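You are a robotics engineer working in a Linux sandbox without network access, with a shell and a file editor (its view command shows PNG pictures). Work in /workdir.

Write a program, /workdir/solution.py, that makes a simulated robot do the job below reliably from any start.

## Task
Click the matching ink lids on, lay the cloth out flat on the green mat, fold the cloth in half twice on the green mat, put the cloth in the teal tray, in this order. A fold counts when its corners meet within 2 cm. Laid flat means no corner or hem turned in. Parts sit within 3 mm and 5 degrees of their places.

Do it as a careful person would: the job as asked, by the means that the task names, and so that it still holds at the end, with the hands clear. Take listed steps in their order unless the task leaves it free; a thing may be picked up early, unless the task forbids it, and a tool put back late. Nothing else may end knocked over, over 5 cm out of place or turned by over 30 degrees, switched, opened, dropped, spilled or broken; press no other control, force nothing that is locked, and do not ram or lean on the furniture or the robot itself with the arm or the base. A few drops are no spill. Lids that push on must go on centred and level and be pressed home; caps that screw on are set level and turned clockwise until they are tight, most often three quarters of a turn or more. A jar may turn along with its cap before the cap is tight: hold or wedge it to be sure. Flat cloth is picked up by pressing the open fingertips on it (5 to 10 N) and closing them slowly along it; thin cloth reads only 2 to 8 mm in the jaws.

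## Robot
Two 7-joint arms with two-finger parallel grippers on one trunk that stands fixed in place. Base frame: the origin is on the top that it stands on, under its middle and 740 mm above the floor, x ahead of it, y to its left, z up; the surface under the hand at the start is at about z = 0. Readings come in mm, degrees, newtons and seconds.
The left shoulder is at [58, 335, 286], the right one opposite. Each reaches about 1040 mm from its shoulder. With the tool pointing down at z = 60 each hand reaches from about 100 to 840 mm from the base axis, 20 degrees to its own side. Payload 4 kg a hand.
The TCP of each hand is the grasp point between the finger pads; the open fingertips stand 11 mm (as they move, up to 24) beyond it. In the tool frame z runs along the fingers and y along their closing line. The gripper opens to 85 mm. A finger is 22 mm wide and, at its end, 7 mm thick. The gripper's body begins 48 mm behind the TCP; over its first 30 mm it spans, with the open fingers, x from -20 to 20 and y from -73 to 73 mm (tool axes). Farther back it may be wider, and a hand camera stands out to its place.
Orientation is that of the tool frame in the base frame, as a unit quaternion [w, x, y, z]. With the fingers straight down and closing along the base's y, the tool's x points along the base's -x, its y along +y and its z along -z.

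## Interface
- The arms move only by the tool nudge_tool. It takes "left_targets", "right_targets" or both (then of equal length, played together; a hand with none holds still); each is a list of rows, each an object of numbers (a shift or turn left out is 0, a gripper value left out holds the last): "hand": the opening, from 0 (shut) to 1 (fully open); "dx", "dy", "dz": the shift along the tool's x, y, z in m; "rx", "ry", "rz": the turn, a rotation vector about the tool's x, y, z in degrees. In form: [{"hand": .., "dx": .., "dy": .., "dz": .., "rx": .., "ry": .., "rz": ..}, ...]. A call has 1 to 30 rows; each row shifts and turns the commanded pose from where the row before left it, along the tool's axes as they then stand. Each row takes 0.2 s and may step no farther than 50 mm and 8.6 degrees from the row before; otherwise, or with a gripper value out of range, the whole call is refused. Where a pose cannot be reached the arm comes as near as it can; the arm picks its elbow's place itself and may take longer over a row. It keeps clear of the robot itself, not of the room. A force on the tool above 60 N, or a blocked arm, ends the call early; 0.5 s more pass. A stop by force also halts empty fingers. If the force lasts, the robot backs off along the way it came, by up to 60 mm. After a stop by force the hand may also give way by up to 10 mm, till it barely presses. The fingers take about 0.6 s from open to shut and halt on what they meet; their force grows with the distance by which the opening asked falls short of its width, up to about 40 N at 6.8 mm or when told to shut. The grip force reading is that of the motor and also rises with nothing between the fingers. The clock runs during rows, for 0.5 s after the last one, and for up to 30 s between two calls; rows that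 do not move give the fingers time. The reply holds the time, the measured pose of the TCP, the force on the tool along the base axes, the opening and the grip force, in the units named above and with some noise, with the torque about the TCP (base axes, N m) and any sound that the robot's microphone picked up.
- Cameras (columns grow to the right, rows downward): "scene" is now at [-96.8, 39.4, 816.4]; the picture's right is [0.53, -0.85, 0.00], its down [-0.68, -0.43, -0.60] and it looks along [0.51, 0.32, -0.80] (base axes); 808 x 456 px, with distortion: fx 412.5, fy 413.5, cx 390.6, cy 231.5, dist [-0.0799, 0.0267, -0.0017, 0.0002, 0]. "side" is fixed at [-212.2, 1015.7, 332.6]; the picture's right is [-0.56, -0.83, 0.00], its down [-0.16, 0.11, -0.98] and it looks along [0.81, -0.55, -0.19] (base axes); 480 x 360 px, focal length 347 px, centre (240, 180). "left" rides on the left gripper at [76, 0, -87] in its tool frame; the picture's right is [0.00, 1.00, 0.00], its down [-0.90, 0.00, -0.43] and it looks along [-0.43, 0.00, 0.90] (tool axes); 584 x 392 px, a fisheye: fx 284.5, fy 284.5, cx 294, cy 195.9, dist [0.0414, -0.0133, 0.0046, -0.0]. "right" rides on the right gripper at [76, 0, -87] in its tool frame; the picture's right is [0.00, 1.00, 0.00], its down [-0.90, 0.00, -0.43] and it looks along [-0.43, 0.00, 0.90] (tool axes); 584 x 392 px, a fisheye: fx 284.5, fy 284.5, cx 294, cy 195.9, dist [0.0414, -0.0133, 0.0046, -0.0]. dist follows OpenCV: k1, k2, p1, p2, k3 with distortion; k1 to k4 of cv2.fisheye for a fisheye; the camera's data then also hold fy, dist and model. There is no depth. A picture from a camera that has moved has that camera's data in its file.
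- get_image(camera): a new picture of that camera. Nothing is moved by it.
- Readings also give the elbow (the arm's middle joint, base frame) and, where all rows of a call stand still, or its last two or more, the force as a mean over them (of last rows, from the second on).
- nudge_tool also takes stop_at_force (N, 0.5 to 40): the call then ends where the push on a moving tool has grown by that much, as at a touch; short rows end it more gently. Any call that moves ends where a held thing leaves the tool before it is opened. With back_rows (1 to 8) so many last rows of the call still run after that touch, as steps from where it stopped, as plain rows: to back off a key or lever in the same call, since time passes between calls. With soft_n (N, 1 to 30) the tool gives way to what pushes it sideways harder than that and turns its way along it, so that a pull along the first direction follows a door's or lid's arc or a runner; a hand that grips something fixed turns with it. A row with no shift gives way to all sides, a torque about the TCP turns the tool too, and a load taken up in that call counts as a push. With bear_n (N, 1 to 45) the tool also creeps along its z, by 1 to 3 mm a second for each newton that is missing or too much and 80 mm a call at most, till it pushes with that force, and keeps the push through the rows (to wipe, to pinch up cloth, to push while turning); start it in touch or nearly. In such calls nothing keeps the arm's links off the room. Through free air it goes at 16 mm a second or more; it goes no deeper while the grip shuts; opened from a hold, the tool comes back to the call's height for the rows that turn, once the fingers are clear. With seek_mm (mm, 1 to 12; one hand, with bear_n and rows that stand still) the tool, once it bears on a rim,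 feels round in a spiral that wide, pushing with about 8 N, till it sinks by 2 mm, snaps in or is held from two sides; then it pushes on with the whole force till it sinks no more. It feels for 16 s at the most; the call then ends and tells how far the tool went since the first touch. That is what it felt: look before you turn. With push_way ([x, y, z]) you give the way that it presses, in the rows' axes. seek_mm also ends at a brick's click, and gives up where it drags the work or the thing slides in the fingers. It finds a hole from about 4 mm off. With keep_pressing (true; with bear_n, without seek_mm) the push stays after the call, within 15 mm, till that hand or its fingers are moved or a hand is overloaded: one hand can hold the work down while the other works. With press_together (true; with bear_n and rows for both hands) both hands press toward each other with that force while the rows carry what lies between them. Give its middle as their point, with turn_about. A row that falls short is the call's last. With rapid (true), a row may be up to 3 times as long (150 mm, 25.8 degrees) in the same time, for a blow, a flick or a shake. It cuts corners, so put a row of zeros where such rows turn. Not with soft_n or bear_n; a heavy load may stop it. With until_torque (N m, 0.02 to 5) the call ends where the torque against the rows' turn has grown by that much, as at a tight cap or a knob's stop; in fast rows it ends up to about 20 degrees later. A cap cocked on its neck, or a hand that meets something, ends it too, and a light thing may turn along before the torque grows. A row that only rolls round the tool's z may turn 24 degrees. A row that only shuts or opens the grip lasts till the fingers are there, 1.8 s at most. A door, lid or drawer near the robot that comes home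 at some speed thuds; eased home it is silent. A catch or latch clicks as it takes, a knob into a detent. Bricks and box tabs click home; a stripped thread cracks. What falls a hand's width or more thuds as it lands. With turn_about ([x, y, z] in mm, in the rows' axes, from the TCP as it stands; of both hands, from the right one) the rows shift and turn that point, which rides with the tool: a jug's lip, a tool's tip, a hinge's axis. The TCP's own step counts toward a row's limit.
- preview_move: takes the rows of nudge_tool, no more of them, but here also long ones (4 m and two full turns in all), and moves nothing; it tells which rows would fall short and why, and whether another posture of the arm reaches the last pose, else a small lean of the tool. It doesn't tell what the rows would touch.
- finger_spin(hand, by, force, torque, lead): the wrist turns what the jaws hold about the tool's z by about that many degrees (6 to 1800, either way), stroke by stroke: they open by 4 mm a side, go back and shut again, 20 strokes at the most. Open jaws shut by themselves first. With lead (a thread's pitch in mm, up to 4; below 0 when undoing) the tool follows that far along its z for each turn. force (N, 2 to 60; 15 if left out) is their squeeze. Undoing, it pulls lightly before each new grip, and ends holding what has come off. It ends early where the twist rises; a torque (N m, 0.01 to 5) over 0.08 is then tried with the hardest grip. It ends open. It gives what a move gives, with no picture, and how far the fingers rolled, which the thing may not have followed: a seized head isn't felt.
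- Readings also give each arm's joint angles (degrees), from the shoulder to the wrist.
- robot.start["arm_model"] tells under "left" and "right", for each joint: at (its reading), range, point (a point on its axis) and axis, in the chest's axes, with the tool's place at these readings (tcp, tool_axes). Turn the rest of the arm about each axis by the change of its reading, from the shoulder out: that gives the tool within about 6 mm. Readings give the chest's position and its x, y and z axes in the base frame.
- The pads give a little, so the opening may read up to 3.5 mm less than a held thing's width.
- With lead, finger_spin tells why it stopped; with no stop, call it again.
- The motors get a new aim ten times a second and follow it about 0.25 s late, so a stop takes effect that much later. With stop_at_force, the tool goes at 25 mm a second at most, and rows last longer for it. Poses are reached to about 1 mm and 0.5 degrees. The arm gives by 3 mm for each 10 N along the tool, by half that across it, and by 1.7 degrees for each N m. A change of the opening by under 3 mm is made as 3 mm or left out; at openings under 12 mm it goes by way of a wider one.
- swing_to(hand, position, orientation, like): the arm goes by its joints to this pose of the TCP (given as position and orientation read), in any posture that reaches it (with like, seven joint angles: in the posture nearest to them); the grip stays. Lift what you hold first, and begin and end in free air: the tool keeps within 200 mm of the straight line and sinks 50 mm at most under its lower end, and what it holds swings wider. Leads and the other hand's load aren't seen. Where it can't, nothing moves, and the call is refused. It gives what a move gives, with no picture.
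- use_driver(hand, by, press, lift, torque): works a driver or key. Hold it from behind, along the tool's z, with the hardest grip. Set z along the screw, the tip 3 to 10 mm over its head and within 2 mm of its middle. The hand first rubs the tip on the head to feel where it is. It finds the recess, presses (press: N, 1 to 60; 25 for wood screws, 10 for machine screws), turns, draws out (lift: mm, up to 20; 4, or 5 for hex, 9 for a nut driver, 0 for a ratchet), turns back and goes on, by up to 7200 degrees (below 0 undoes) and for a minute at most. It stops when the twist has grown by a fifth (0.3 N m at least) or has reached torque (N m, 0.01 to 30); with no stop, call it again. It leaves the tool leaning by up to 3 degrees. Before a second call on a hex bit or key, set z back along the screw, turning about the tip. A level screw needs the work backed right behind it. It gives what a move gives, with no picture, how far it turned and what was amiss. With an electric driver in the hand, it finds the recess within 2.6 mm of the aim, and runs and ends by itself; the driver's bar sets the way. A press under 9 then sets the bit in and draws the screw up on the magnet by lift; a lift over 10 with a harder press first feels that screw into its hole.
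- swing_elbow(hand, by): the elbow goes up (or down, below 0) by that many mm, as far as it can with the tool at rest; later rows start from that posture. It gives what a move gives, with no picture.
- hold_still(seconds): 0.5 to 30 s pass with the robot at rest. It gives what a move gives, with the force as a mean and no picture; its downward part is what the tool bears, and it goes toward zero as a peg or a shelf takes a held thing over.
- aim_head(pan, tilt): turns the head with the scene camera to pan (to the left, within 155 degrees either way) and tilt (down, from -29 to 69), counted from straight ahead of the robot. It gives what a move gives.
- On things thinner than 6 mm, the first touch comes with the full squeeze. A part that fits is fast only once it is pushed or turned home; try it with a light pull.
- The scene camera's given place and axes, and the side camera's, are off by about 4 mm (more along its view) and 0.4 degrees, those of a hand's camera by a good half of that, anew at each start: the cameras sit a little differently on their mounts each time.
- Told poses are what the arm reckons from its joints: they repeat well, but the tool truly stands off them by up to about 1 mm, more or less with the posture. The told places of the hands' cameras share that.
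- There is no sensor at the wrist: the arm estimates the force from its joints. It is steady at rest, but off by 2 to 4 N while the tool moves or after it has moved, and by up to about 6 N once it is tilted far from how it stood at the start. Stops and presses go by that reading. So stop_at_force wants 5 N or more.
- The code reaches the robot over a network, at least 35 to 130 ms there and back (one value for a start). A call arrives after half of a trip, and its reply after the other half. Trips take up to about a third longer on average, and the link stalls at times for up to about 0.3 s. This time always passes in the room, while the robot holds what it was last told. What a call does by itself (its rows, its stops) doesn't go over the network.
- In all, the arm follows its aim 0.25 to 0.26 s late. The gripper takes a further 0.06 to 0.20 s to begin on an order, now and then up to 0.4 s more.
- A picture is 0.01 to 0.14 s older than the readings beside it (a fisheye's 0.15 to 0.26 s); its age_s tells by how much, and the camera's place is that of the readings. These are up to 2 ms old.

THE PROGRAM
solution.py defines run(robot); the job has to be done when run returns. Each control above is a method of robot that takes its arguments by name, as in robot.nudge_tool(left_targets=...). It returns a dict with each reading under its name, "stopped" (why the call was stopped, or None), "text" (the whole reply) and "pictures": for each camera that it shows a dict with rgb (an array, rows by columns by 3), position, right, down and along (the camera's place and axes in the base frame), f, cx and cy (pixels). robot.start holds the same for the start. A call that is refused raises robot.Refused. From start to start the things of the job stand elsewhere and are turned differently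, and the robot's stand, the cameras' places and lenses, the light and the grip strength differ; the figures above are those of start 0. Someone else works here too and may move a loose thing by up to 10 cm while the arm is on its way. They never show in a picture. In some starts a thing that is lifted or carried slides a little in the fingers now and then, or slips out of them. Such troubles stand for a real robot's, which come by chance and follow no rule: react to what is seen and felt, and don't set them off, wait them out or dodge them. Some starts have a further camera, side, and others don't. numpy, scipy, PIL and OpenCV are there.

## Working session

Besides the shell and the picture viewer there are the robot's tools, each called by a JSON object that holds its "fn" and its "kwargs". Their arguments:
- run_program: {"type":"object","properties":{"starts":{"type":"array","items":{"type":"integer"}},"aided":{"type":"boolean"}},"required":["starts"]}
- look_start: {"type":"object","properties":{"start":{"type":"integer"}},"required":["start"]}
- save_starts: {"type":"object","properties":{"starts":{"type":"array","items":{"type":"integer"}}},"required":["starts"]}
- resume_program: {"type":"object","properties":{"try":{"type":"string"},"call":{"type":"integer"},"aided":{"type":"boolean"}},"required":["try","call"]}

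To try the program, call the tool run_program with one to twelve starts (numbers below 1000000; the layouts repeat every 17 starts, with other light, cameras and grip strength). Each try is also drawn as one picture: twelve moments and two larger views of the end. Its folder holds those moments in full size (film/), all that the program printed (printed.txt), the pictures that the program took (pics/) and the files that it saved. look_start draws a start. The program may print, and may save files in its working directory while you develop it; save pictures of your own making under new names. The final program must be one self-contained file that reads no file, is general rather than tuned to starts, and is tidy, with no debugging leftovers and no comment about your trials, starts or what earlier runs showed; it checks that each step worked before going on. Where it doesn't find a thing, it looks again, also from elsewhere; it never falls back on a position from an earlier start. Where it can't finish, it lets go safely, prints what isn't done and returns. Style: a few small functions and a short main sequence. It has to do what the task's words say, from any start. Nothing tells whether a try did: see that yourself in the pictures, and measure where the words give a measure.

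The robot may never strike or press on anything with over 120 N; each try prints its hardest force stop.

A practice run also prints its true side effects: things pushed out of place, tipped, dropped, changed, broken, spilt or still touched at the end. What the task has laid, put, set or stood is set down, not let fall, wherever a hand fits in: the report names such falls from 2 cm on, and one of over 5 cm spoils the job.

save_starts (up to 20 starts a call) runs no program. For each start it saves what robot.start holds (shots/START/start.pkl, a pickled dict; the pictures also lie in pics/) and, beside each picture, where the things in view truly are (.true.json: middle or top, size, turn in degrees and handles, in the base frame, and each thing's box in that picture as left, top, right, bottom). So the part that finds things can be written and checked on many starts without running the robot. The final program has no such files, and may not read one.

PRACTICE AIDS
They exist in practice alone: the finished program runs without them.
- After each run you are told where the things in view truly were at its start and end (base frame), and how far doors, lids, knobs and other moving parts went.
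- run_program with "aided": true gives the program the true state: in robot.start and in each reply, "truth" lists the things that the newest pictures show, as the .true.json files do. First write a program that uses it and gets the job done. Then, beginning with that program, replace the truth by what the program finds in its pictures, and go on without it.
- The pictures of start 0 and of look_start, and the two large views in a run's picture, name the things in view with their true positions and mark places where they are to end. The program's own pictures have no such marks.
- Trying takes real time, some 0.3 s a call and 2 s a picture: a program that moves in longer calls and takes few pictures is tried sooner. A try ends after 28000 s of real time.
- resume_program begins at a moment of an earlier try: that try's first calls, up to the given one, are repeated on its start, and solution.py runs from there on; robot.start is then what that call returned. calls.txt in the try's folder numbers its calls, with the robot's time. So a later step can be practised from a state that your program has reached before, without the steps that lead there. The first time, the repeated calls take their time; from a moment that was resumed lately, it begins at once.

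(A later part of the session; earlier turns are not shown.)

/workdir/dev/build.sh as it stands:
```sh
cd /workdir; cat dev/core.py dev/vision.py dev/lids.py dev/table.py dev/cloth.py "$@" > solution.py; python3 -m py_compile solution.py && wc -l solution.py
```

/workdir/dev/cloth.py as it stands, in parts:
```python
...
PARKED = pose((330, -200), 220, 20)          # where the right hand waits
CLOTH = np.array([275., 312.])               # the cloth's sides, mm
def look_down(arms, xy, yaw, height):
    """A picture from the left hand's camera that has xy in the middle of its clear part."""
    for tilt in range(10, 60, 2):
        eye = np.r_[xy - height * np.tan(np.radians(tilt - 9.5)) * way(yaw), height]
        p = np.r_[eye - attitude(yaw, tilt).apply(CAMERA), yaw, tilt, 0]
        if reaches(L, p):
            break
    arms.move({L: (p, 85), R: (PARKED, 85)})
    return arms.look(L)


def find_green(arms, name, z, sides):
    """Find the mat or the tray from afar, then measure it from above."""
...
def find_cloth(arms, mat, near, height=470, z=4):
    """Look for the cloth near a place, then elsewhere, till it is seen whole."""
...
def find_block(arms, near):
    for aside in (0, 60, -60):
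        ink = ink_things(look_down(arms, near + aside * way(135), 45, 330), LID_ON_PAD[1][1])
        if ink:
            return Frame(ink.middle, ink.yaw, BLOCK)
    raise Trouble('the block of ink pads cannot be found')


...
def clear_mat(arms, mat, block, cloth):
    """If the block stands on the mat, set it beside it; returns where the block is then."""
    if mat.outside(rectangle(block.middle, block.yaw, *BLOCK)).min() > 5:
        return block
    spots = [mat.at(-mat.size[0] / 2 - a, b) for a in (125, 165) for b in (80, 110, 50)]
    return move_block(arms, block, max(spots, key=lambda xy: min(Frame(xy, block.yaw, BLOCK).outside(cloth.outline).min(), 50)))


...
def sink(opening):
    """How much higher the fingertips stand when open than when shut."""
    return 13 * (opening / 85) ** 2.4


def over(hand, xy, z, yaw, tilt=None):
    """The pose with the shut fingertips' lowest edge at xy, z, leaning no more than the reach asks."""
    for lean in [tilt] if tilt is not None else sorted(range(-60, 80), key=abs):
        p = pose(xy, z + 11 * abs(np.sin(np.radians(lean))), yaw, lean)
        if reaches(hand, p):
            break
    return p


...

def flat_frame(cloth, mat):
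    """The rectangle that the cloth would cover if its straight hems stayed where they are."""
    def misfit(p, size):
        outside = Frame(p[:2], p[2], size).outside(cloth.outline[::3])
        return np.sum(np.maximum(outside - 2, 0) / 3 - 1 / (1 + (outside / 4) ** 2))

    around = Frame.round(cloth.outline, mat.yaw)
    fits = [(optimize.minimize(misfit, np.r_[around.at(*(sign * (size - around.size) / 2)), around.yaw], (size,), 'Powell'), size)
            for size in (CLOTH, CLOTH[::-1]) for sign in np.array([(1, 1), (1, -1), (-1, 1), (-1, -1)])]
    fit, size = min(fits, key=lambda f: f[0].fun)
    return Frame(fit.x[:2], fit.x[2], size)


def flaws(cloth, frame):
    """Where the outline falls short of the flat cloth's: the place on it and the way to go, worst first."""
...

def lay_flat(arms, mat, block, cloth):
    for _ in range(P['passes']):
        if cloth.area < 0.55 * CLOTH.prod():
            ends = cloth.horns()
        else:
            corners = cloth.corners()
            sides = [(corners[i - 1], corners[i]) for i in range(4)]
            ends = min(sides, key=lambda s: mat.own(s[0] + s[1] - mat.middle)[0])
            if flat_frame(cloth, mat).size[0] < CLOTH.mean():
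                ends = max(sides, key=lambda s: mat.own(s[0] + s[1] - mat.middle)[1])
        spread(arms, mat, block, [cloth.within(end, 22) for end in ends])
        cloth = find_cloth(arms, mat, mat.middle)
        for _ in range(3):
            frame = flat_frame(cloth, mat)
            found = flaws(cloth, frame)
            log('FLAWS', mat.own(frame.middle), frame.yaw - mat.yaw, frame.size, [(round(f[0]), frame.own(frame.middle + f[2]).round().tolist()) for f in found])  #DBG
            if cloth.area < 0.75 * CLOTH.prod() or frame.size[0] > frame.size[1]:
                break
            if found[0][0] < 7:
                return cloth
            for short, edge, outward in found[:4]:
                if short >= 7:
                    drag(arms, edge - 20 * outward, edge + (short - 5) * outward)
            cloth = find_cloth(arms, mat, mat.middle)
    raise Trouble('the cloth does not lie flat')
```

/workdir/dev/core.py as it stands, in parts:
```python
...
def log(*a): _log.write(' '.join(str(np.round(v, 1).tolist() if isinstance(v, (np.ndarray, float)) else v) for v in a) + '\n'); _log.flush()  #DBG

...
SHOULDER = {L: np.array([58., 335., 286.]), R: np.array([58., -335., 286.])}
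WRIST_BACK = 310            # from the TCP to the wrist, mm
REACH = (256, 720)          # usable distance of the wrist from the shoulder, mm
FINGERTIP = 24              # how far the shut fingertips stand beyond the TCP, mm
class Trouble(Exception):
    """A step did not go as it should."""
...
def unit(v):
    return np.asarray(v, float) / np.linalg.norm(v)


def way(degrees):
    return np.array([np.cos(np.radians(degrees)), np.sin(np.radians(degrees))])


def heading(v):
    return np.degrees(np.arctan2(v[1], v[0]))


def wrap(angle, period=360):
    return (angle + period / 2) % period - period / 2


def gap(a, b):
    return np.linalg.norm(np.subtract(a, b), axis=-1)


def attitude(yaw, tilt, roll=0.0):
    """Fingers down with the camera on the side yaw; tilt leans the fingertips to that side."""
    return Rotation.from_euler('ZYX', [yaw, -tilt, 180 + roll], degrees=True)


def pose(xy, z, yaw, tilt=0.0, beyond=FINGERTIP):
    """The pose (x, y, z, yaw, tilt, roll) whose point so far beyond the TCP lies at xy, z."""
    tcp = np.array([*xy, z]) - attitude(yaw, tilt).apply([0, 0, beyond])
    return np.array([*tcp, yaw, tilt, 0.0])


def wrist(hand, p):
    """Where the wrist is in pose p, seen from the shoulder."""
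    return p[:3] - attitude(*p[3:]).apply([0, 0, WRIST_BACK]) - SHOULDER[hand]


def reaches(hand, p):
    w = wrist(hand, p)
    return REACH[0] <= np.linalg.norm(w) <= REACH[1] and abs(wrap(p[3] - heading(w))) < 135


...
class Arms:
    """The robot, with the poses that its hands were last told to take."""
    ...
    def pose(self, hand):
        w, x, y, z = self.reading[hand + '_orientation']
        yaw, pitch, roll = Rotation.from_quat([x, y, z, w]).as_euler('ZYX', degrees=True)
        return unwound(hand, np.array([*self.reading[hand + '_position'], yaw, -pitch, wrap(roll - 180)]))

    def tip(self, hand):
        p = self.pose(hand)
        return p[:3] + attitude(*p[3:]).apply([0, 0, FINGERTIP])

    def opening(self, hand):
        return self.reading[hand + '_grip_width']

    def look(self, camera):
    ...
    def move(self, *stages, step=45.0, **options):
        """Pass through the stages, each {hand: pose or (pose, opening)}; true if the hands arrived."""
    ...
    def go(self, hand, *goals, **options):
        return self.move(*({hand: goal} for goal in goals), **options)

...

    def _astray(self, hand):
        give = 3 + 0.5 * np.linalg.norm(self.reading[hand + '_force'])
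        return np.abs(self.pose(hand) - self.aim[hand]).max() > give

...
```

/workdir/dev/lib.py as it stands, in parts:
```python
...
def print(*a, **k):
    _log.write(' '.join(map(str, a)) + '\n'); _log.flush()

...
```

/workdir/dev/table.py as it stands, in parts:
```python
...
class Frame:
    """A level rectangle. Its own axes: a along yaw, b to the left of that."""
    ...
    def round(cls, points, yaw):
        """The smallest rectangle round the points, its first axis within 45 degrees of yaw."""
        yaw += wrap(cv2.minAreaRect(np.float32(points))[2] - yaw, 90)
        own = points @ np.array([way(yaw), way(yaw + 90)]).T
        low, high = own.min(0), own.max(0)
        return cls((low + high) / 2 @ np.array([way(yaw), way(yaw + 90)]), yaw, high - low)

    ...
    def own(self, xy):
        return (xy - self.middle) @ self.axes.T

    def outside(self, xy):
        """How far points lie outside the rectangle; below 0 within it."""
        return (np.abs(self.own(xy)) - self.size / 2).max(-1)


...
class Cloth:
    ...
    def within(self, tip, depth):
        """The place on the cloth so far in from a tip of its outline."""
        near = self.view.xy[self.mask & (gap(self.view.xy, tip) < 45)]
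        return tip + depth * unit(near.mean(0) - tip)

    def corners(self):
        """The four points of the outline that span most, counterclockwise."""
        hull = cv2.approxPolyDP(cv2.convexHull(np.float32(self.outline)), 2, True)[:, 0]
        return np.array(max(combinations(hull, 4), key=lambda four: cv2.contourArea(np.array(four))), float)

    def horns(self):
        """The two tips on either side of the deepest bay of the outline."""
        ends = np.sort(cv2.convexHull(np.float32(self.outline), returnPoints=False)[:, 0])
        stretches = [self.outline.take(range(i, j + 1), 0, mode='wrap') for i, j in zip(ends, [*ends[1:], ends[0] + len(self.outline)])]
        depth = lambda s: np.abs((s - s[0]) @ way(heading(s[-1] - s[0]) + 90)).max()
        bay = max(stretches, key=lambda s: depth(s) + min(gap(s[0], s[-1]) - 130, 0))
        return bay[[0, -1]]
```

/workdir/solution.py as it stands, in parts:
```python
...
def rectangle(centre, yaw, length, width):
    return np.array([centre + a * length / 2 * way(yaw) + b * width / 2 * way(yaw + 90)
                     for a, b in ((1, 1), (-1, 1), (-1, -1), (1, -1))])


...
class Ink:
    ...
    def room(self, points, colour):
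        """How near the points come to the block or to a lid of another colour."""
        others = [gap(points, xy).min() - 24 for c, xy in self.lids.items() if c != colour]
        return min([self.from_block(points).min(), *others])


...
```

View /tmp/a.png

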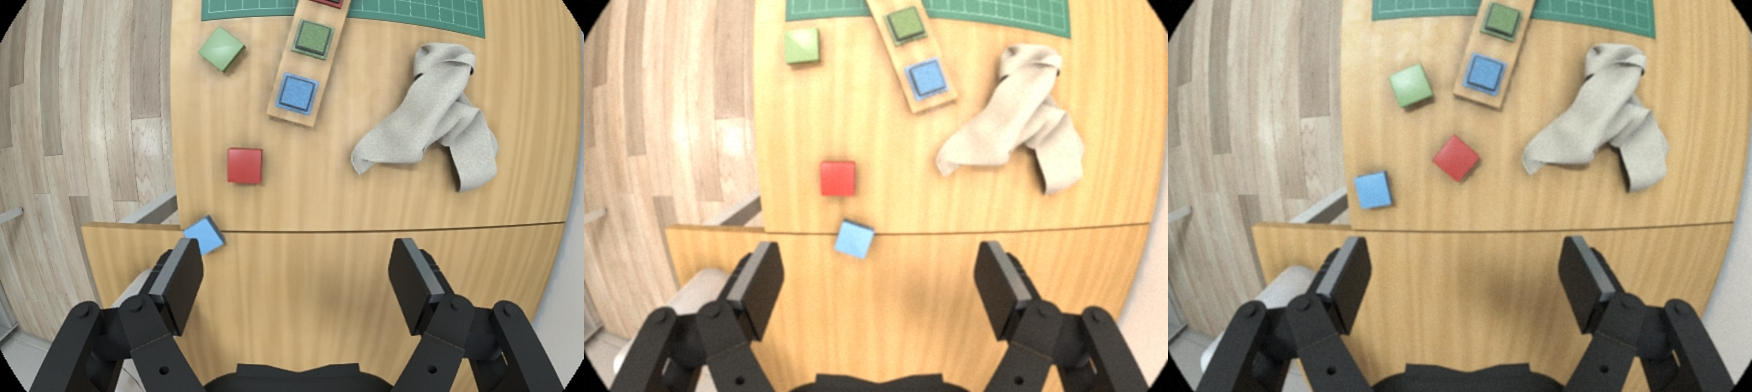

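```bash
cd /workdir; python3 - <<'E'
s=open('dev/core.py').read()
s=s.replace('''REACH = (256, 720) ''','''UPPER_ARM, FOREARM = 420, 314
REACH = (256, 720) ''')
s=s.replace('''def reaches(hand, p):
    w = wrist(hand, p)
    return REACH[0] <= np.linalg.norm(w) <= REACH[1] and abs(wrap(p[3] - heading(w))) < 135
''','''def elbow_circle(w):
    """The middle of the circle on which the elbow lies for a wrist at w, and the way to its top."""
    along = (w @ w + UPPER_ARM ** 2 - FOREARM ** 2) / (2 * w @ w) * w
    return along, unit([0, 0, 1] - w[2] * w / (w @ w)) * np.sqrt(max(UPPER_ARM ** 2 - along @ along, 1))


def reaches(hand, p):
    """Whether the arm can take pose p with its elbow up and its wrist not bent too far."""
    w = wrist(hand, p)
    bend = unit(w - sum(elbow_circle(w))) @ attitude(*p[3:]).apply([0, 0, 1])
    return REACH[0] <= np.linalg.norm(w) <= REACH[1] and abs(wrap(p[3] - heading(w))) < 135 and bend > -0.2
''')
s=s.replace('''    def _astray(self''','''    def raise_elbows(self):
        """Bring back up an elbow that has swung out sideways, where it could meet the room."""
        for hand in SHOULDER:
            middle, top = elbow_circle(wrist(hand, self.pose(hand)))
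            elbow = self.reading[hand + '_elbow'] - SHOULDER[hand] - middle
            if unit(elbow) @ unit(top) < 0.9:
                self.reading = self.robot.swing_elbow(hand=hand, by=float(max(top[2] - elbow[2], 10)))
                self.n += 1  #DBG
                log(f'[{self.n}] ELBOW', hand, elbow, top, self.reading[hand + '_elbow'] - SHOULDER[hand] - middle, self.reading[hand + '_joint angles'], self.reading['text'][-300:].replace('\\n', ' '))  #DBG

    def _astray(self''')
open('dev/core.py','w').write(s)

s=open('dev/table.py').read()
s=s.replace('''    def corners(self):''','''    def squareness(self, tip):
        """How well the outline at a tip matches a square corner, from 0 to 1."""
        inward = heading(self.within(tip, 1) - tip)
        rays = self.view.xy - (tip - 3 * way(inward))
        near = np.linalg.norm(rays, axis=2) < 70
        wedge = (rays @ way(inward - 45) > 0) & (rays @ way(inward + 45) > 0)
        return (near & wedge & self.mask).sum() / (near & (wedge | self.mask)).sum()

    def corners(self):''')
open('dev/table.py','w').write(s)

s=open('dev/cloth.py').read()
s=s.replace("    arms.move({L: (p, 85), R: (PARKED, 85)})","    arms.raise_elbows()\n    arms.move({L: (p, 85), R: (PARKED, 85)})")
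s=s.replace("look_down(arms, near + aside * way(135), 45, 330)","look_down(arms, near + aside * way(135), 45, 400)")
i=s.index('def over('); j=s.index('def flat_frame')
s=s[:i]+'''def over(hand, xy, z, yaw, tilt=0):
    """The pose with the shut fingertips' lowest edge at xy, z, as near that tilt as the arm reaches."""
    poses = (pose(xy, z + 11 * abs(np.sin(np.radians(t))), yaw, t) for t in sorted(range(-60, 75), key=lambda t: abs(t - tilt)))
    return next((p for p in poses if reaches(hand, p)), pose(xy, z, yaw, 60))


class Grip:
    """A pinch of one hand on the cloth: where, with which yaw and tilt, and from which opening."""

    def __init__(self, hand, xy, yaw, tilt=0, opening=50, floor=2):
        self.hand, self.xy, self.yaw, self.opening, self.floor = hand, xy, yaw, opening, floor
        self.tilt = over(hand, xy, floor - 10, yaw, tilt)[4]

    def at(self, z, opening=0, xy=None):
        """The goal that has the fingertips so high above the floor."""
        return over(self.hand, self.xy if xy is None else xy, self.floor + z - sink(opening), self.yaw, self.tilt), opening

    def closing(self, share):
        return self.at(-2, share * self.opening if share > 0.25 else 0)


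def pinch(arms, grips):
    """Press the open fingertips on the cloth and close them along it; true if all hands hold cloth."""
    at = lambda z: {g.hand: g.at(z, g.opening) for g in grips}
    arms.move(at(110), at(50))
    arms.move(at(14), at(-2), step=25)
    arms.move(*({g.hand: g.closing(share) for g in grips} for share in np.linspace(0.9, 0.1, 9)))
    log('GRIP', [arms.opening(g.hand) for g in grips])  #DBG
    return holds_cloth(arms, grips)


def holds_cloth(arms, grips):
    return all(arms.opening(g.hand) > 1 for g in grips)


def unpinch(arms, grips):
    """Undo a pinch: press down, open the fingertips along the cloth and lift them."""
    arms.move({g.hand: g.at(-2) for g in grips}, step=15)
    stages = [{g.hand: g.closing(share) for g in grips} for share in np.linspace(0.3, 1, 8)]
    arms.move(stages[0])
    arms.move(*stages[1:])
    arms.move({g.hand: g.at(110, g.opening) for g in grips}, step=30)


def drag(arms, start, end, yaw=None, floor=1.5):
    """Slide the cloth under the shut fingertips of the left hand."""
    yaw = heading(start - SHOULDER[L][:2]) if yaw is None else yaw
    tilt = max(over(L, xy, floor - 4, yaw)[4] for xy in (start, end))
    at = lambda xy, z: (over(L, xy, z, yaw, tilt), 0)
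    arms.go(L, at(start, 50))
    arms.go(L, at(start, 10), at(start, floor), step=20)
    arms.go(L, at(end, floor), step=10)
    arms.go(L, at(end, 50))


# ---------------------------------------------------------------- laying the cloth out

def off_block(xy, yaw, block):
    """The place nearest xy at which the open fingers don't touch the block."""
    while block.outside(rectangle(xy, yaw, 22, 66)).min() < 6:
        xy = xy + 2 * unit(xy - block.at(np.clip(block.own(xy)[0], -80, 80), 0))
    return xy


def facing(cloth, mat, ends):
    """The way that a side of the cloth faces, as the nearest of the mat's own axes."""
    out = way(heading(ends[1] - ends[0]) + 90)
    a, b = mat.axes @ out * np.sign(out @ (np.mean(ends, 0) - cloth.middle))
    return np.array([np.sign(a), 0] if abs(a) > abs(b) else [0, np.sign(b)])


def spread(arms, mat, block, ends, out, span):
    """Take the cloth at the ends of a side, let it hang and draw it out flat the way that side faces.

    A side that runs along the mat is drawn across the mat; one that runs across it, along the free table beside it.
    """
    along = np.abs(out[::-1])
    ends = dict(zip((R, L), sorted(ends, key=lambda xy: mat.own(xy) @ along)))
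    turn = wrap(heading(ends[L] - ends[R]) - heading(along @ mat.axes))
    finish = {(0, 1): (span / 2 - 150, 125), (0, -1): (span / 2 - 150, -125), (-1, 0): (-480, -180), (1, 0): (-230, -180)}[tuple(out)]
    run_up = 290 if out[1] < 0 else 340
    place = lambda hand, back, span: mat.at(*(finish - back * out + (1 if hand == L else -1) * span / 2 * along))
    yaws = {R: mat.yaw, L: mat.yaw + 45 * along[1]}
    tilts = {hand: over(hand, place(hand, 0, span), -10, yaws[hand])[4] for hand in yaws}
    grips = [Grip(hand, off_block(xy, yaws[hand] + turn, block), yaws[hand] + turn, min(tilts[hand], 35), P['opening'], 2 * (mat.outside(xy) < 0))
             for hand, xy in ends.items()]
    hang = lambda back, z, span: {hand: over(hand, place(hand, back, span), z, yaws[hand], tilts[hand]) for hand in yaws}
    if pinch(arms, grips):
        slack = min(max(gap(*ends.values()), 170), span)
        apart = (slack - gap(*ends.values())) / 2 * unit(ends[L] - ends[R])
        arms.move({g.hand: g.at(130, 0, g.xy + (apart if g.hand == L else -apart)) for g in grips}, hang(200, 335, slack), hang(run_up, 335, slack), step=35)
        if not arms.move(hang(run_up, 335, span), step=4, stop_at_force=7):
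            span = gap(arms.tip(L), arms.tip(R)) - 25
        log('SPAN', span)  #DBG
        arms.raise_elbows()
        arms.look('side') if 'side' in arms.robot.start['pictures'] else None  #DBG
        arms.move(hang(run_up - 20, 270, span), hang(90, 55, span), hang(0, 12, span), step=30)
        grips = [Grip(hand, place(hand, 0, span), yaws[hand], tilts[hand], P['opening'], 2 * along[0]) for hand in yaws]
    unpinch(arms, grips)


def best_side(cloth, mat, last):
    """The side to take next: with square corners, in reach, and not the one that was just held."""
    corners = cloth.corners()

    def merit(ends):
        out = facing(cloth, mat, ends)
        reach = min(over(R, xy, -10, mat.yaw)[4] for xy in ends) <= 55
        worth = sum(map(cloth.squareness, ends)) + 0.15 * abs(out[1]) - 0.3 * (out @ last > 0) + 2 * reach
        log('   side', out, [round(cloth.squareness(e), 2) for e in ends], gap(*ends), round(worth, 2))  #DBG
        return worth

    return max((corners[[i - 1, i]] for i in range(4)), key=merit)


'''+s[j:]
i=s.index('def lay_flat')
s=s[:i]+'''def smooth(arms, mat, cloth):
    """Stroke out corners and hems that fall short; returns the cloth and whether it then lies flat on the mat."""
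    for strokes_left in range(P['rounds'], -1, -1):
        frame = flat_frame(cloth, mat)
        found = flaws(cloth, frame)
        log('FLAWS', mat.own(frame.middle), frame.yaw - mat.yaw, frame.size, [(round(f[0]), frame.own(frame.middle + f[2]).round().astype(int).tolist()) for f in found])  #DBG
        if cloth.area < 0.75 * CLOTH.prod() or mat.outside(cloth.outline).max() > 40 or not strokes_left:
            return cloth, False
        if found[0][0] < 7:
            return cloth, True
        for short, edge, outward in found[:4]:
            if short >= 7:
                drag(arms, edge - 20 * outward, edge + (short - 5) * outward)
        cloth = find_cloth(arms, mat, mat.middle)


def lay_flat(arms, mat, block, cloth):
    out = np.zeros(2)
    for _ in range(P['passes']):
        if cloth.area < 0.42 * CLOTH.prod():
            side = cloth.horns()
            ends, span = [cloth.within(end, 22) for end in side], 230
            out = facing(cloth, mat, side)
        else:
            side = best_side(cloth, mat, out)
            out = facing(cloth, mat, side)
            along = unit(side[1] - side[0])
            inward = way(heading(along) + 90)
            ends = side + P['inset'] * inward + [18 * along, -18 * along]
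            span = CLOTH[int(gap(*side) > 290)] - 36 - P['slack']
        log('PASS', out, [mat.own(e).round().tolist() for e in ends])  #DBG
        spread(arms, mat, block, ends, out, span)
        cloth, flat = smooth(arms, mat, find_cloth(arms, mat, mat.at(-30, 0) if out[1] else mat.at(-350, -180)))
        if flat:
            return cloth
    raise Trouble('the cloth does not lie flat')
'''
open('dev/cloth.py','w').write(s)
E
cat > dev/m1.py <<'E'


P = {}
def run(robot):
    arms = Arms(robot)
    pick = lambda *v: v[arms.rng.integers(len(v))]
    P.update(passes=3, rounds=2, inset=pick(15, 22, 30), opening=pick(42, 50), slack=pick(5, 22))
    log('PARAM', P)
    try:
        mat = find_green(arms, 'mat', 2, (300, 460))
        block = find_block(arms, mat.at(-260, 70))
        cloth = find_cloth(arms, mat, mat.at(-300, -130), 430, 8)
        block = clear_mat(arms, mat, block, cloth)
        lay_flat(arms, mat, block, cloth)
        log('FLAT')
    except Trouble as t:
        log('FAILED', t)
E
cat > dev/fake.py <<'E'
# kinematic dry run: python3 dev/fake.py  (pictures come from a saved run; only catches Python errors and reach problems)
import sys,os,glob,pickle,numpy as np
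from scipy.spatial.transform import Rotation as Rot
os.makedirs('/tmp/fake',exist_ok=True); os.chdir('/tmp/fake')
exec(open('/workdir/solution.py').read())
class Fake:
    class Refused(Exception): pass
    def __init__(s,start,pics):
        s.start=pickle.load(open(f'/workdir/shots/{start}/start.pkl','rb')); s.r=dict(s.start); s.pics=pics; s.r['stopped']=None; s.r['text']=''; s.worst=0
    def nudge_tool(s,**k):
        s.r=dict(s.r)
        for h in (L,R):
            rows=k.get(h+'_targets')
            if not rows: continue
            assert len(rows)<=30
            p=np.array(s.r[h+'_position'],float); w,x,y,z=s.r[h+'_orientation']; q=Rot.from_quat([x,y,z,w])
            for r in rows:
                d=np.array([r.get(a,0) for a in('dx','dy','dz')])*1000; rv=np.array([r.get(a,0) for a in('rx','ry','rz')])
                assert np.linalg.norm(d)<=50 and np.linalg.norm(rv)<=8.6,(d,rv)
                p=p+q.apply(d); q=q*Rot.from_rotvec(rv,degrees=True)
                if 'hand' in r: s.r[h+'_grip_width']=max(r['hand']*85,2.2)
            x,y,z,w=q.as_quat(); s.r[h+'_position']=p.round(2).tolist(); s.r[h+'_orientation']=[w,x,y,z]
            wv=p-q.apply([0,0,310])-SHOULDER[h]; s.r[h+'_elbow']=(SHOULDER[h]+sum(elbow_circle(wv))).tolist()
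        s.r['time_s']=round(s.r['time_s']+0.2*len(rows or k.get('left_targets'))+0.5,1)
        return s.r
    def get_image(s,camera):
        if camera!='left': return {'pictures':{camera:s.start['pictures'][camera]}}
        f=s.pics.pop(0) if len(s.pics)>1 else s.pics[0]
        return {'pictures':{camera:pickle.load(open(f,'rb'))[0]}}
d=sys.argv[1]; pics=[f'/workdir/runs/{d}/look{int(n):03d}_left.pkl' for n in sys.argv[2].split(',')]
t=time.process_time(); run(Fake(int(d.split('start')[1])%17,pics)); print(open('log.txt').read()); print('cpu',time.process_time()-t)
E
bash dev/build.sh dev/m1.py; python3 dev/fake.py 036_start0 2,4,6,8,22,46 | cut -c1-230 | sed 's/F=\[[^]]*\]//g; s/gf=[0-9.]*//g' | head -90
```

```text
896 solution.py
PARAM {'passes': 3, 'rounds': 2, 'inset': 15, 'opening': 50, 'slack': 22}
[1] t=4.7 l n=21 p=[556.0, 556.0, 351.1, 45.0, 10.0, -0.0]  w=85.0  r n=21 p=[330.0, -200.0, 244.0, 20.0, -0.0, 0.0]  w=85.0  ['']
[2] picture left None None None
   green [677.0, 503.0] 45.0 [373.4, 353.6]
[3] t=5.8 l n=3 p=[631.9, 457.9, 371.1, 45.0, 10.0, -0.0]  w=85.0  r n=3 p=[330.0, -200.0, 244.0, 20.0, -0.0, 0.0]  w=85.0  ['']
[4] picture left None None None
   green [677.5, 503.5] 45.0 [371.9, 353.6]
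[5] t=7.7 l n=7 p=[399.4, 324.4, 301.1, 45.0, 10.0, -0.0]  w=85.0  r n=7 p=[330.0, -200.0, 244.0, 20.0, -0.0, 0.0]  w=85.0  ['']
[6] picture left None None None
[7] t=9.2 l n=5 p=[512.4, 154.6, 331.1, 45.0, 10.0, 0.0]  w=85.0  r n=5 p=[330.0, -200.0, 244.0, 20.0, -0.0, 0.0]  w=85.0  ['']
[8] picture left None None None
   cloth [-316.3, -102.5] 0.3 True [[-437.9, -159.7], [-372.1, -189.4], [-186.5, -114.1], [-354.1, 6.8]]
PASS [-1.0, 0.0] [[-416.0, -162.0], [-345.0, -14.0]]
[9] t=11.7 r n=10 p=[497.7, 94.5, 70.4, 19.1, -0.0, 0.0]  w=50.0  l n=10 p=[444.0, 249.8, 70.4, 64.1, -0.0, 0.0]  w=50.0  ['']
[10] t=12.8 r n=3 p=[497.7, 94.5, 18.4, 19.1, -0.0, 0.0]  w=50.0  l n=3 p=[444.0, 249.8, 18.4, 64.1, -0.0, 0.0]  w=50.0  ['']
[11] t=15.1 r n=9 p=[497.7, 94.5, 22.0, 19.1, -0.0, 0.0]  w=2.2  l n=9 p=[444.0, 249.8, 22.0, 64.1, -0.0, 0.0]  w=2.2  ['']
GRIP [2.2, 2.2]
[12] t=19.6 r n=20 p=[753.5, 204.7, 359.4, 45.0, 47.0, -0.0]  w=2.2  l n=20 p=[645.7, 316.6, 347.0, 90.0, 60.0, -0.0]  w=2.2  ['']
[13] t=22.7 r n=13 p=[774.5, 183.3, 359.2, 45.0, 48.0, 0.0]  w=2.2  l n=13 p=[624.5, 358.6, 359.0, 90.0, -0.0, 0.0]  w=2.2  ['']
SPAN 230
[14] picture side None None None
[15] t=26.8 r n=18 p=[546.7, -44.5, 36.0, 45.0, 0.0, 0.0]  w=2.2  l n=18 p=[384.0, 118.1, 36.0, 90.0, -0.0, 0.0]  w=2.2  ['']
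[16] t=27.5 r n=1 p=[546.7, -44.5, 22.0, 45.0, 0.0, 0.0]  w=2.2  l n=1 p=[384.0, 118.1, 22.0, 90.0, -0.0, 0.0]  w=2.2  ['']
[17] t=28.2 r n=1 p=[546.7, -44.5, 21.8, 45.0, 0.0, 0.0]  w=15.000000000000002  l n=1 p=[384.0, 118.1, 21.8, 90.0, -0.0, 0.0]  w=15.000000000000002  ['']
[18] t=30.1 r n=7 p=[546.7, -44.5, 18.4, 45.0, 0.0, 0.0]  w=50.0  l n=7 p=[384.0, 118.1, 18.4, 90.0, -0.0, 0.0]  w=50.0  ['']
[19] t=31.4 r n=4 p=[546.7, -44.5, 130.4, 45.0, 0.0, 0.0]  w=50.0  l n=4 p=[384.0, 118.1, 130.4, 90.0, -0.0, 0.0]  w=50.0  ['']
[20] t=33.3 l n=7 p=[512.2, 83.6, 371.1, 45.0, 10.0, -0.0]  w=85.0  r n=7 p=[330.0, -200.0, 244.0, 20.0, 0.0, 0.0]  w=85.0  ['']
[21] picture left None None None
   cloth [-61.3, -101.9] 0.2 False [[-117.7, 7.7], [-137.9, -120.6], [-123.0, -152.4], [54.1, -162.0]]
[22] t=35.2 l n=7 p=[660.9, 342.8, 401.1, 45.0, 10.0, -0.0]  w=85.0  r n=7 p=[330.0, -200.0, 244.0, 20.0, 0.0, 0.0]  w=85.0  ['']
[23] picture left None None None
   cloth [3.7, -2.4] 0.9 False [[-129.2, -131.6], [132.8, -139.1], [145.6, 113.4], [-117.5, 136.7]]
[24] t=36.3 l n=3 p=[632.2, 458.2, 401.1, 45.0, 10.0, -0.0]  w=85.0  r n=3 p=[330.0, -200.0, 244.0, 20.0, 0.0, 0.0]  w=85.0  ['']
[25] picture left None None None
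   cloth [3.7, -2.3] 0.9 True [[-129.4, -131.5], [132.6, -138.9], [144.2, 123.0], [-117.7, 136.8]]
FLAWS [-16.1, -1.9] -1.3 [312.0, 275.0] [(37, [-1, 0]), (35, [-1, -1]), (34, [-1, 1]), (4, [1, 1]), (3, [1, -1]), (1, [0, -1]), (1, [1, 0]), (0, [0, 1])]
[26] t=38.4 l n=8 p=[599.0, 419.8, 74.0, 8.9, -0.0, -0.0]  w=2.2  ['']
[27] t=39.5 l n=3 p=[599.0, 419.8, 25.5, 8.9, -0.0, -0.0]  w=2.2  ['']
[28] t=41.2 l n=6 p=[561.0, 383.6, 25.5, 8.9, -0.0, -0.0]  w=2.2  ['']
[29] t=42.1 l n=2 p=[561.0, 383.6, 74.0, 8.9, -0.0, -0.0]  w=2.2  ['']
[30] t=43.2 l n=3 p=[676.5, 340.5, 74.0, 0.5, -0.0, -0.0]  w=2.2  ['']
[31] t=44.3 l n=3 p=[676.5, 340.5, 25.5, 0.5, -0.0, -0.0]  w=2.2  ['']
[32] t=45.8 l n=5 p=[675.3, 291.0, 25.5, 0.5, -0.0, -0.0]  w=2.2  ['']
[33] t=46.7 l n=2 p=[675.3, 291.0, 74.0, 0.5, -0.0, -0.0]  w=2.2  ['']
[34] t=48.4 l n=6 p=[517.5, 509.0, 74.0, 20.7, -0.0, -0.0]  w=2.2  ['']
[35] t=49.5 l n=3 p=[517.5, 509.0, 25.5, 20.7, -0.0, -0.0]  w=2.2  ['']
[36] t=51.0 l n=5 p=[468.3, 510.2, 25.5, 20.7, -0.0, -0.0]  w=2.2  ['']
[37] t=51.9 l n=2 p=[468.3, 510.2, 74.0, 20.7, -0.0, -0.0]  w=2.2  ['']
[38] t=54.0 l n=8 p=[632.4, 458.4, 371.1, 45.0, 10.0, -0.0]  w=85.0  r n=8 p=[330.0, -200.0, 244.0, 20.0, 0.0, 0.0]  w=85.0  ['']
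[39] picture left None None None
   cloth [3.7, -2.3] 0.9 True [[-129.4, -131.5], [132.6, -138.9], [144.2, 123.0], [-117.7, 136.8]]
FLAWS [-16.1, -1.9] -1.3 [312.0, 275.0] [(37, [-1, 0]), (35, [-1, -1]), (34, [-1, 1]), (4, [1, 1]), (3, [1, -1]), (1, [0, -1]), (1, [1, 0]), (0, [0, 1])]
[40] t=55.9 l n=7 p=[599.0, 419.8, 74.0, 8.9, -0.0, -0.0]  w=2.2  ['']
[41] t=57.0 l n=3 p=[599.0, 419.8, 25.5, 8.9, -0.0, -0.0]  w=2.2  ['']
[42] t=58.7 l n=6 p=[561.0, 383.6, 25.5, 8.9, -0.0, -0.0]  w=2.2  ['']
[43] t=59.6 l n=2 p=[561.0, 383.6, 74.0, 8.9, -0.0, -0.0]  w=2.2  ['']
[44] t=60.7 l n=3 p=[676.5, 340.5, 74.0, 0.5, -0.0, -0.0]  w=2.2  ['']
[45] t=61.8 l n=3 p=[676.5, 340.5, 25.5, 0.5, -0.0, -0.0]  w=2.2  ['']
[46] t=63.3 l n=5 p=[675.3, 291.0, 25.5, 0.5, -0.0, -0.0]  w=2.2  ['']
[47] t=64.2 l n=2 p=[675.3, 291.0, 74.0, 0.5, -0.0, -0.0]  w=2.2  ['']
[48] t=65.9 l n=6 p=[517.5, 509.0, 74.0, 20.7, -0.0, -0.0]  w=2.2  ['']
[49] t=67.0 l n=3 p=[517.5, 509.0, 25.5, 20.7, -0.0, -0.0]  w=2.2  ['']
[50] t=68.5 l n=5 p=[468.3, 510.2, 25.5, 20.7, -0.0, -0.0]  w=2.2  ['']
[51] t=69.4 l n=2 p=[468.3, 510.2, 74.0, 20.7, -0.0, -0.0]  w=2.2  ['']
[52] t=71.5 l n=8 p=[632.4, 458.4, 371.1, 45.0, 10.0, -0.0]  w=85.0  r n=8 p=[330.0, -200.0, 244.0, 20.0, 0.0, 0.0]  w=85.0  ['']
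[53] picture left None None None
   cloth [3.7, -2.3] 0.9 True [[-129.4, -131.5], [132.6, -138.9], [144.2, 123.0], [-117.7, 136.8]]
FLAWS [-16.1, -1.9] -1.3 [312.0, 275.0] [(37, [-1, 0]), (35, [-1, -1]), (34, [-1, 1]), (4, [1, 1]), (3, [1, -1]), (1, [0, -1]), (1, [1, 0]), (0, [0, 1])]
   side [-1.0, 0.0] [np.float64(0.9), np.float64(0.89)] 268.6 3.5
   side [0.0, -1.0] [np.float64(0.89), np.float64(0.96)] 262.1 4.0
   side [1.0, 0.0] [np.float64(0.96), np.float64(0.97)] 262.2 1.9
   side [0.0, 1.0] [np.float64(0.97), np.float64(0.9)] 262.3 4.0
PASS [0.0, 1.0] [[125.0, 109.0], [-101.0, 121.0]]
[54] t=75.8 r n=19 p=[506.0, 504.4, 70.7, 42.0, 57.0, -0.0]  w=50.0  l n=19 p=[688.9, 669.0, 72.6, 42.0, 1.0, -0.0]  w=50.0  ['']
[55] t=76.9 r n=3 p=[506.0, 504.4, 18.7, 42.0, 57.0, -0.0]  w=50.0  l n=3 p=[689.2, 669.3, 20.4, 42.0, -0.0, -0.0]  w=50.0  ['']
[56] t=79.2 r n=9 p=[506.0, 504.4, 22.3, 42.0, 57.0, -0.0]  w=2.2  l n=9 p=[689.2, 669.3, 24.0, 42.0, -0.0, -0.0]  w=2.2  ['']
GRIP [2.2, 2.2]
[57] t=83.3 r n=18 p=[711.7, 233.6, 359.9, 45.0, 44.0, 0.0]  w=2.2  l n=18 p=[864.7, 386.6, 359.6, 45.0, 46.0, -0.0]  w=2.2  ['']
[58] t=84.0 r n=1 p=[711.7, 233.6, 359.9, 45.0, 44.0, 0.0]  w=2.2  l n=1 p=[864.7, 386.6, 359.6, 45.0, 46.0, -0.0]  w=2.2  ['']
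SPAN 217.0
[59] picture side None None None
[60] t=88.1 r n=18 p=[471.9, 474.7, 37.3, 45.0, 41.0, -0.0]  w=2.2  l n=18 p=[636.5, 639.3, 36.0, 45.0, -0.0, -0.0]  w=2.2  ['']
[61] t=88.8 r n=1 p=[471.9, 474.7, 25.3, 45.0, 41.0, -0.0]  w=2.2  l n=1 p=[636.5, 639.3, 24.0, 45.0, -0.0, -0.0]  w=2.2  ['']
[62] t=89.5 r n=1 p=[471.9, 474.7, 25.1, 45.0, 41.0, -0.0]  w=15.000000000000002  l n=1 p=[636.5, 639.3, 23.8, 45.0, -0.0, -0.0]  w=15.000000000000002  ['']
[63] t=91.4 r n=7 p=[471.9, 474.7, 21.7, 45.0, 41.0, -0.0]  w=50.0  l n=7 p=[636.5, 639.3, 20.4, 45.0, -0.0, -0.0]  w=50.0  ['']
[64] t=92.7 r n=4 p=[471.7, 474.5, 133.6, 45.0, 42.0, -0.0]  w=50.0  l n=4 p=[636.5, 639.3, 132.4, 45.0, -0.0, -0.0]  w=50.0  ['']
[65] t=96.4 l n=16 p=[611.2, 437.1, 371.1, 45.0, 10.0, -0.0]  w=85.0  r n=16 p=[330.0, -200.0, 244.0, 20.0, 0.0, 0.0]  w=85.0  ['']
[66] picture left None None None
   cloth [3.8, -2.3] 0.9 True [[-129.7, -131.5], [132.3, -138.9], [145.0, 122.0], [-118.0, 136.8]]
FLAWS [-16.2, -1.9] -1.4 [312.0, 275.0] [(38, [-1, 0]), (37, [-1, 1]), (34, [-1, -1]), (4, [1, 1]), (3, [1, -1]), (1, [0, -1]), (1, [1, 0]), (0, [0, 1])]
```

```bash
cd /workdir; python3 - <<'E'
s=open('dev/cloth.py').read()
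s=s.replace("(-1, 0): (-480, -180), (1, 0): (-230, -180)","(-1, 0): (-520, -180), (1, 0): (-230, -180)")
s=s.replace("run_up = 290 if out[1] < 0 else 340","run_up = 290 if out[1] < 0 else 320")
s=s.replace("tilts = {hand: over(hand, place(hand, 0, span), -10, yaws[hand])[4] for hand in yaws}","tilts = {hand: over(hand, place(hand, 0, span), -10, yaws[hand], 15 * along[0])[4] for hand in yaws}")
s=s.replace("335, s","325, s")
s=s.replace("    return next((p for p in poses if reaches(hand, p)), pose(xy, z, yaw, 60))","    return next((p for p in poses if reaches(hand, p)), pose(xy, z, yaw, 30))")
s=s.replace('''    fits = [(optimize.minimize(misfit, np.r_[around.at(*(sign * (size - around.size) / 2)), around.yaw], (size,), 'Powell'), size)
            for size in (CLOTH, CLOTH[::-1]) for sign in np.array([(1, 1), (1, -1), (-1, 1), (-1, -1)])]
    fit, size = min(fits, key=lambda f: f[0].fun)
    return Frame(fit.x[:2], fit.x[2], size)''','''    size = CLOTH if around.size[0] < 296 else CLOTH[::-1]
    fits = [optimize.minimize(misfit, np.r_[around.at(*(size - around.size) / 2 * sign), around.yaw], method='Powell')
            for sign in product((-1, 1), repeat=2)]
    best = min(fits, key=lambda fit: fit.fun).x
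    return Frame(best[:2], best[2], size)''').replace("def misfit(p, size):","def misfit(p):")
open('dev/cloth.py','w').write(s)
E
bash dev/build.sh dev/m1.py; python3 dev/fake.py 036_start0 2,4,6,8,22,46 | cut -c1-230 | sed 's/F=\[[^]]*\]//g; s/gf=[0-9.]*//g' | grep -A14 PASS | cut -c1-170 | head -40;  tail -1 /tmp/fake/log.txt
```

```text
897 solution.py
PASS [-1.0, 0.0] [[-416.0, -162.0], [-345.0, -14.0]]
[9] t=11.7 r n=10 p=[497.7, 94.5, 70.4, 19.1, -0.0, 0.0]  w=50.0  l n=10 p=[444.0, 249.8, 70.4, 64.1, -0.0, 0.0]  w=50.0  ['']
[10] t=12.8 r n=3 p=[497.7, 94.5, 18.4, 19.1, -0.0, 0.0]  w=50.0  l n=3 p=[444.0, 249.8, 18.4, 64.1, -0.0, 0.0]  w=50.0  ['']
[11] t=15.1 r n=9 p=[497.7, 94.5, 22.0, 19.1, -0.0, 0.0]  w=2.2  l n=9 p=[444.0, 249.8, 22.0, 64.1, -0.0, 0.0]  w=2.2  ['']
GRIP [2.2, 2.2]
[12] t=18.6 r n=15 p=[713.5, 164.7, 350.9, 45.0, 36.0, 0.0]  w=2.2  l n=15 p=[603.3, 294.9, 349.0, 90.0, -0.0, 0.0]  w=2.2  ['']
[13] t=20.7 r n=8 p=[734.5, 143.3, 350.8, 45.0, 37.0, 0.0]  w=2.2  l n=8 p=[582.0, 316.1, 349.0, 90.0, -0.0, 0.0]  w=2.2  ['']
SPAN 230
[14] picture side None None None
[15] t=24.6 r n=17 p=[518.4, -72.8, 36.0, 45.0, 0.0, 0.0]  w=2.2  l n=17 p=[355.8, 89.8, 36.0, 90.0, -0.0, 0.0]  w=2.2  ['']
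[16] t=25.3 r n=1 p=[518.4, -72.8, 22.0, 45.0, 0.0, 0.0]  w=2.2  l n=1 p=[355.8, 89.8, 22.0, 90.0, -0.0, 0.0]  w=2.2  ['']
[17] t=26.0 r n=1 p=[518.4, -72.8, 21.8, 45.0, 0.0, 0.0]  w=15.000000000000002  l n=1 p=[355.8, 89.8, 21.8, 90.0, -0.0, 0.0]  w=15.000000000000002  ['']
[18] t=27.9 r n=7 p=[518.4, -72.8, 18.4, 45.0, 0.0, 0.0]  w=50.0  l n=7 p=[355.8, 89.8, 18.4, 90.0, -0.0, 0.0]  w=50.0  ['']
[19] t=29.2 r n=4 p=[518.4, -72.8, 130.4, 45.0, 0.0, 0.0]  w=50.0  l n=4 p=[355.8, 89.8, 130.4, 90.0, -0.0, 0.0]  w=50.0  ['']
[20] t=31.1 l n=7 p=[512.2, 83.6, 371.1, 45.0, 10.0, 0.0]  w=85.0  r n=7 p=[330.0, -200.0, 244.0, 20.0, 0.0, 0.0]  w=85.0  ['']
--
PASS [0.0, 1.0] [[125.0, 109.0], [-101.0, 121.0]]
[54] t=74.2 r n=19 p=[506.0, 504.4, 70.7, 42.0, 57.0, -0.0]  w=50.0  l n=19 p=[684.6, 665.2, 74.4, 42.0, 15.0, -0.0]  w=50.0  ['']
[55] t=75.3 r n=3 p=[506.0, 504.4, 18.7, 42.0, 57.0, -0.0]  w=50.0  l n=3 p=[684.6, 665.2, 22.4, 42.0, 15.0, -0.0]  w=50.0  ['']
[56] t=77.6 r n=9 p=[506.0, 504.4, 22.3, 42.0, 57.0, -0.0]  w=2.2  l n=9 p=[684.6, 665.2, 26.0, 42.0, 15.0, -0.0]  w=2.2  ['']
GRIP [2.2, 2.2]
[57] t=81.5 r n=17 p=[697.8, 248.0, 350.1, 45.0, 43.0, 0.0]  w=2.2  l n=17 p=[851.6, 401.9, 350.3, 45.0, 41.0, -0.0]  w=2.2  ['']
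[58] t=82.2 r n=1 p=[697.8, 248.0, 350.1, 45.0, 43.0, 0.0]  w=2.2  l n=1 p=[851.6, 401.9, 350.3, 45.0, 41.0, -0.0]  w=2.2  ['']
SPAN 217.0
[59] picture side None None None
[60] t=86.1 r n=17 p=[471.9, 474.7, 37.3, 45.0, 41.0, 0.0]  w=2.2  l n=17 p=[632.1, 634.9, 38.0, 45.0, 15.0, -0.0]  w=2.2  ['']
[61] t=86.8 r n=1 p=[471.9, 474.7, 25.3, 45.0, 41.0, 0.0]  w=2.2  l n=1 p=[632.1, 634.9, 26.0, 45.0, 15.0, -0.0]  w=2.2  ['']
[62] t=87.5 r n=1 p=[471.9, 474.7, 25.1, 45.0, 41.0, 0.0]  w=15.000000000000002  l n=1 p=[632.1, 634.9, 25.8, 45.0, 15.0, -0.0]  w=15.000000000000002  ['']
[63] t=89.4 r n=7 p=[471.9, 474.7, 21.7, 45.0, 41.0, 0.0]  w=50.0  l n=7 p=[632.1, 634.9, 22.4, 45.0, 15.0, -0.0]  w=50.0  ['']
[64] t=90.7 r n=4 p=[471.7, 474.5, 133.6, 45.0, 42.0, -0.0]  w=50.0  l n=4 p=[632.1, 634.9, 134.4, 45.0, 15.0, -0.0]  w=50.0  ['']
[65] t=94.4 l n=16 p=[611.2, 437.2, 371.1, 45.0, 10.0, -0.0]  w=85.0  r n=16 p=[330.0, -200.0, 244.0, 20.0, -0.0, -0.0]  w=85.0  ['']
--
PASS [0.0, -1.0] [[-111.0, -117.0], [115.0, -123.0]]
[95] t=134.5 r n=17 p=[671.0, 332.1, 74.1, 43.4, 38.0, -0.0]  w=50.0  l n=17 p=[840.5, 492.2, 74.6, 43.4, 19.0, -0.0]  w=50.0  ['']
[96] t=135.6 r n=3 p=[671.0, 332.1, 22.1, 43.4, 38.0, -0.0]  w=50.0  l n=3 p=[840.8, 492.5, 22.6, 43.4, 18.0, -0.0]  w=50.0  ['']
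[97] t=137.9 r n=9 p=[671.0, 332.1, 25.7, 43.4, 38.0, -0.0]  w=2.2  l n=9 p=[840.8, 492.5, 26.2, 43.4, 18.0, -0.0]  w=2.2  ['']
GRIP [2.2, 2.2]
[98] t=141.4 r n=15 p=[440.5, 499.9, 347.3, 45.0, 57.0, -0.0]  w=2.2  l n=15 p=[603.8, 663.2, 351.0, 45.0, 15.0, -0.0]  w=2.2  ['']
[99] t=142.1 r n=1 p=[440.5, 499.9, 347.3, 45.0, 57.0, -0.0]  w=2.2  l n=1 p=[603.8, 663.2, 351.0, 45.0, 15.0, -0.0]  w=2.2  ['']
SPAN 217.0
FAILED the cloth does not lie flat
```

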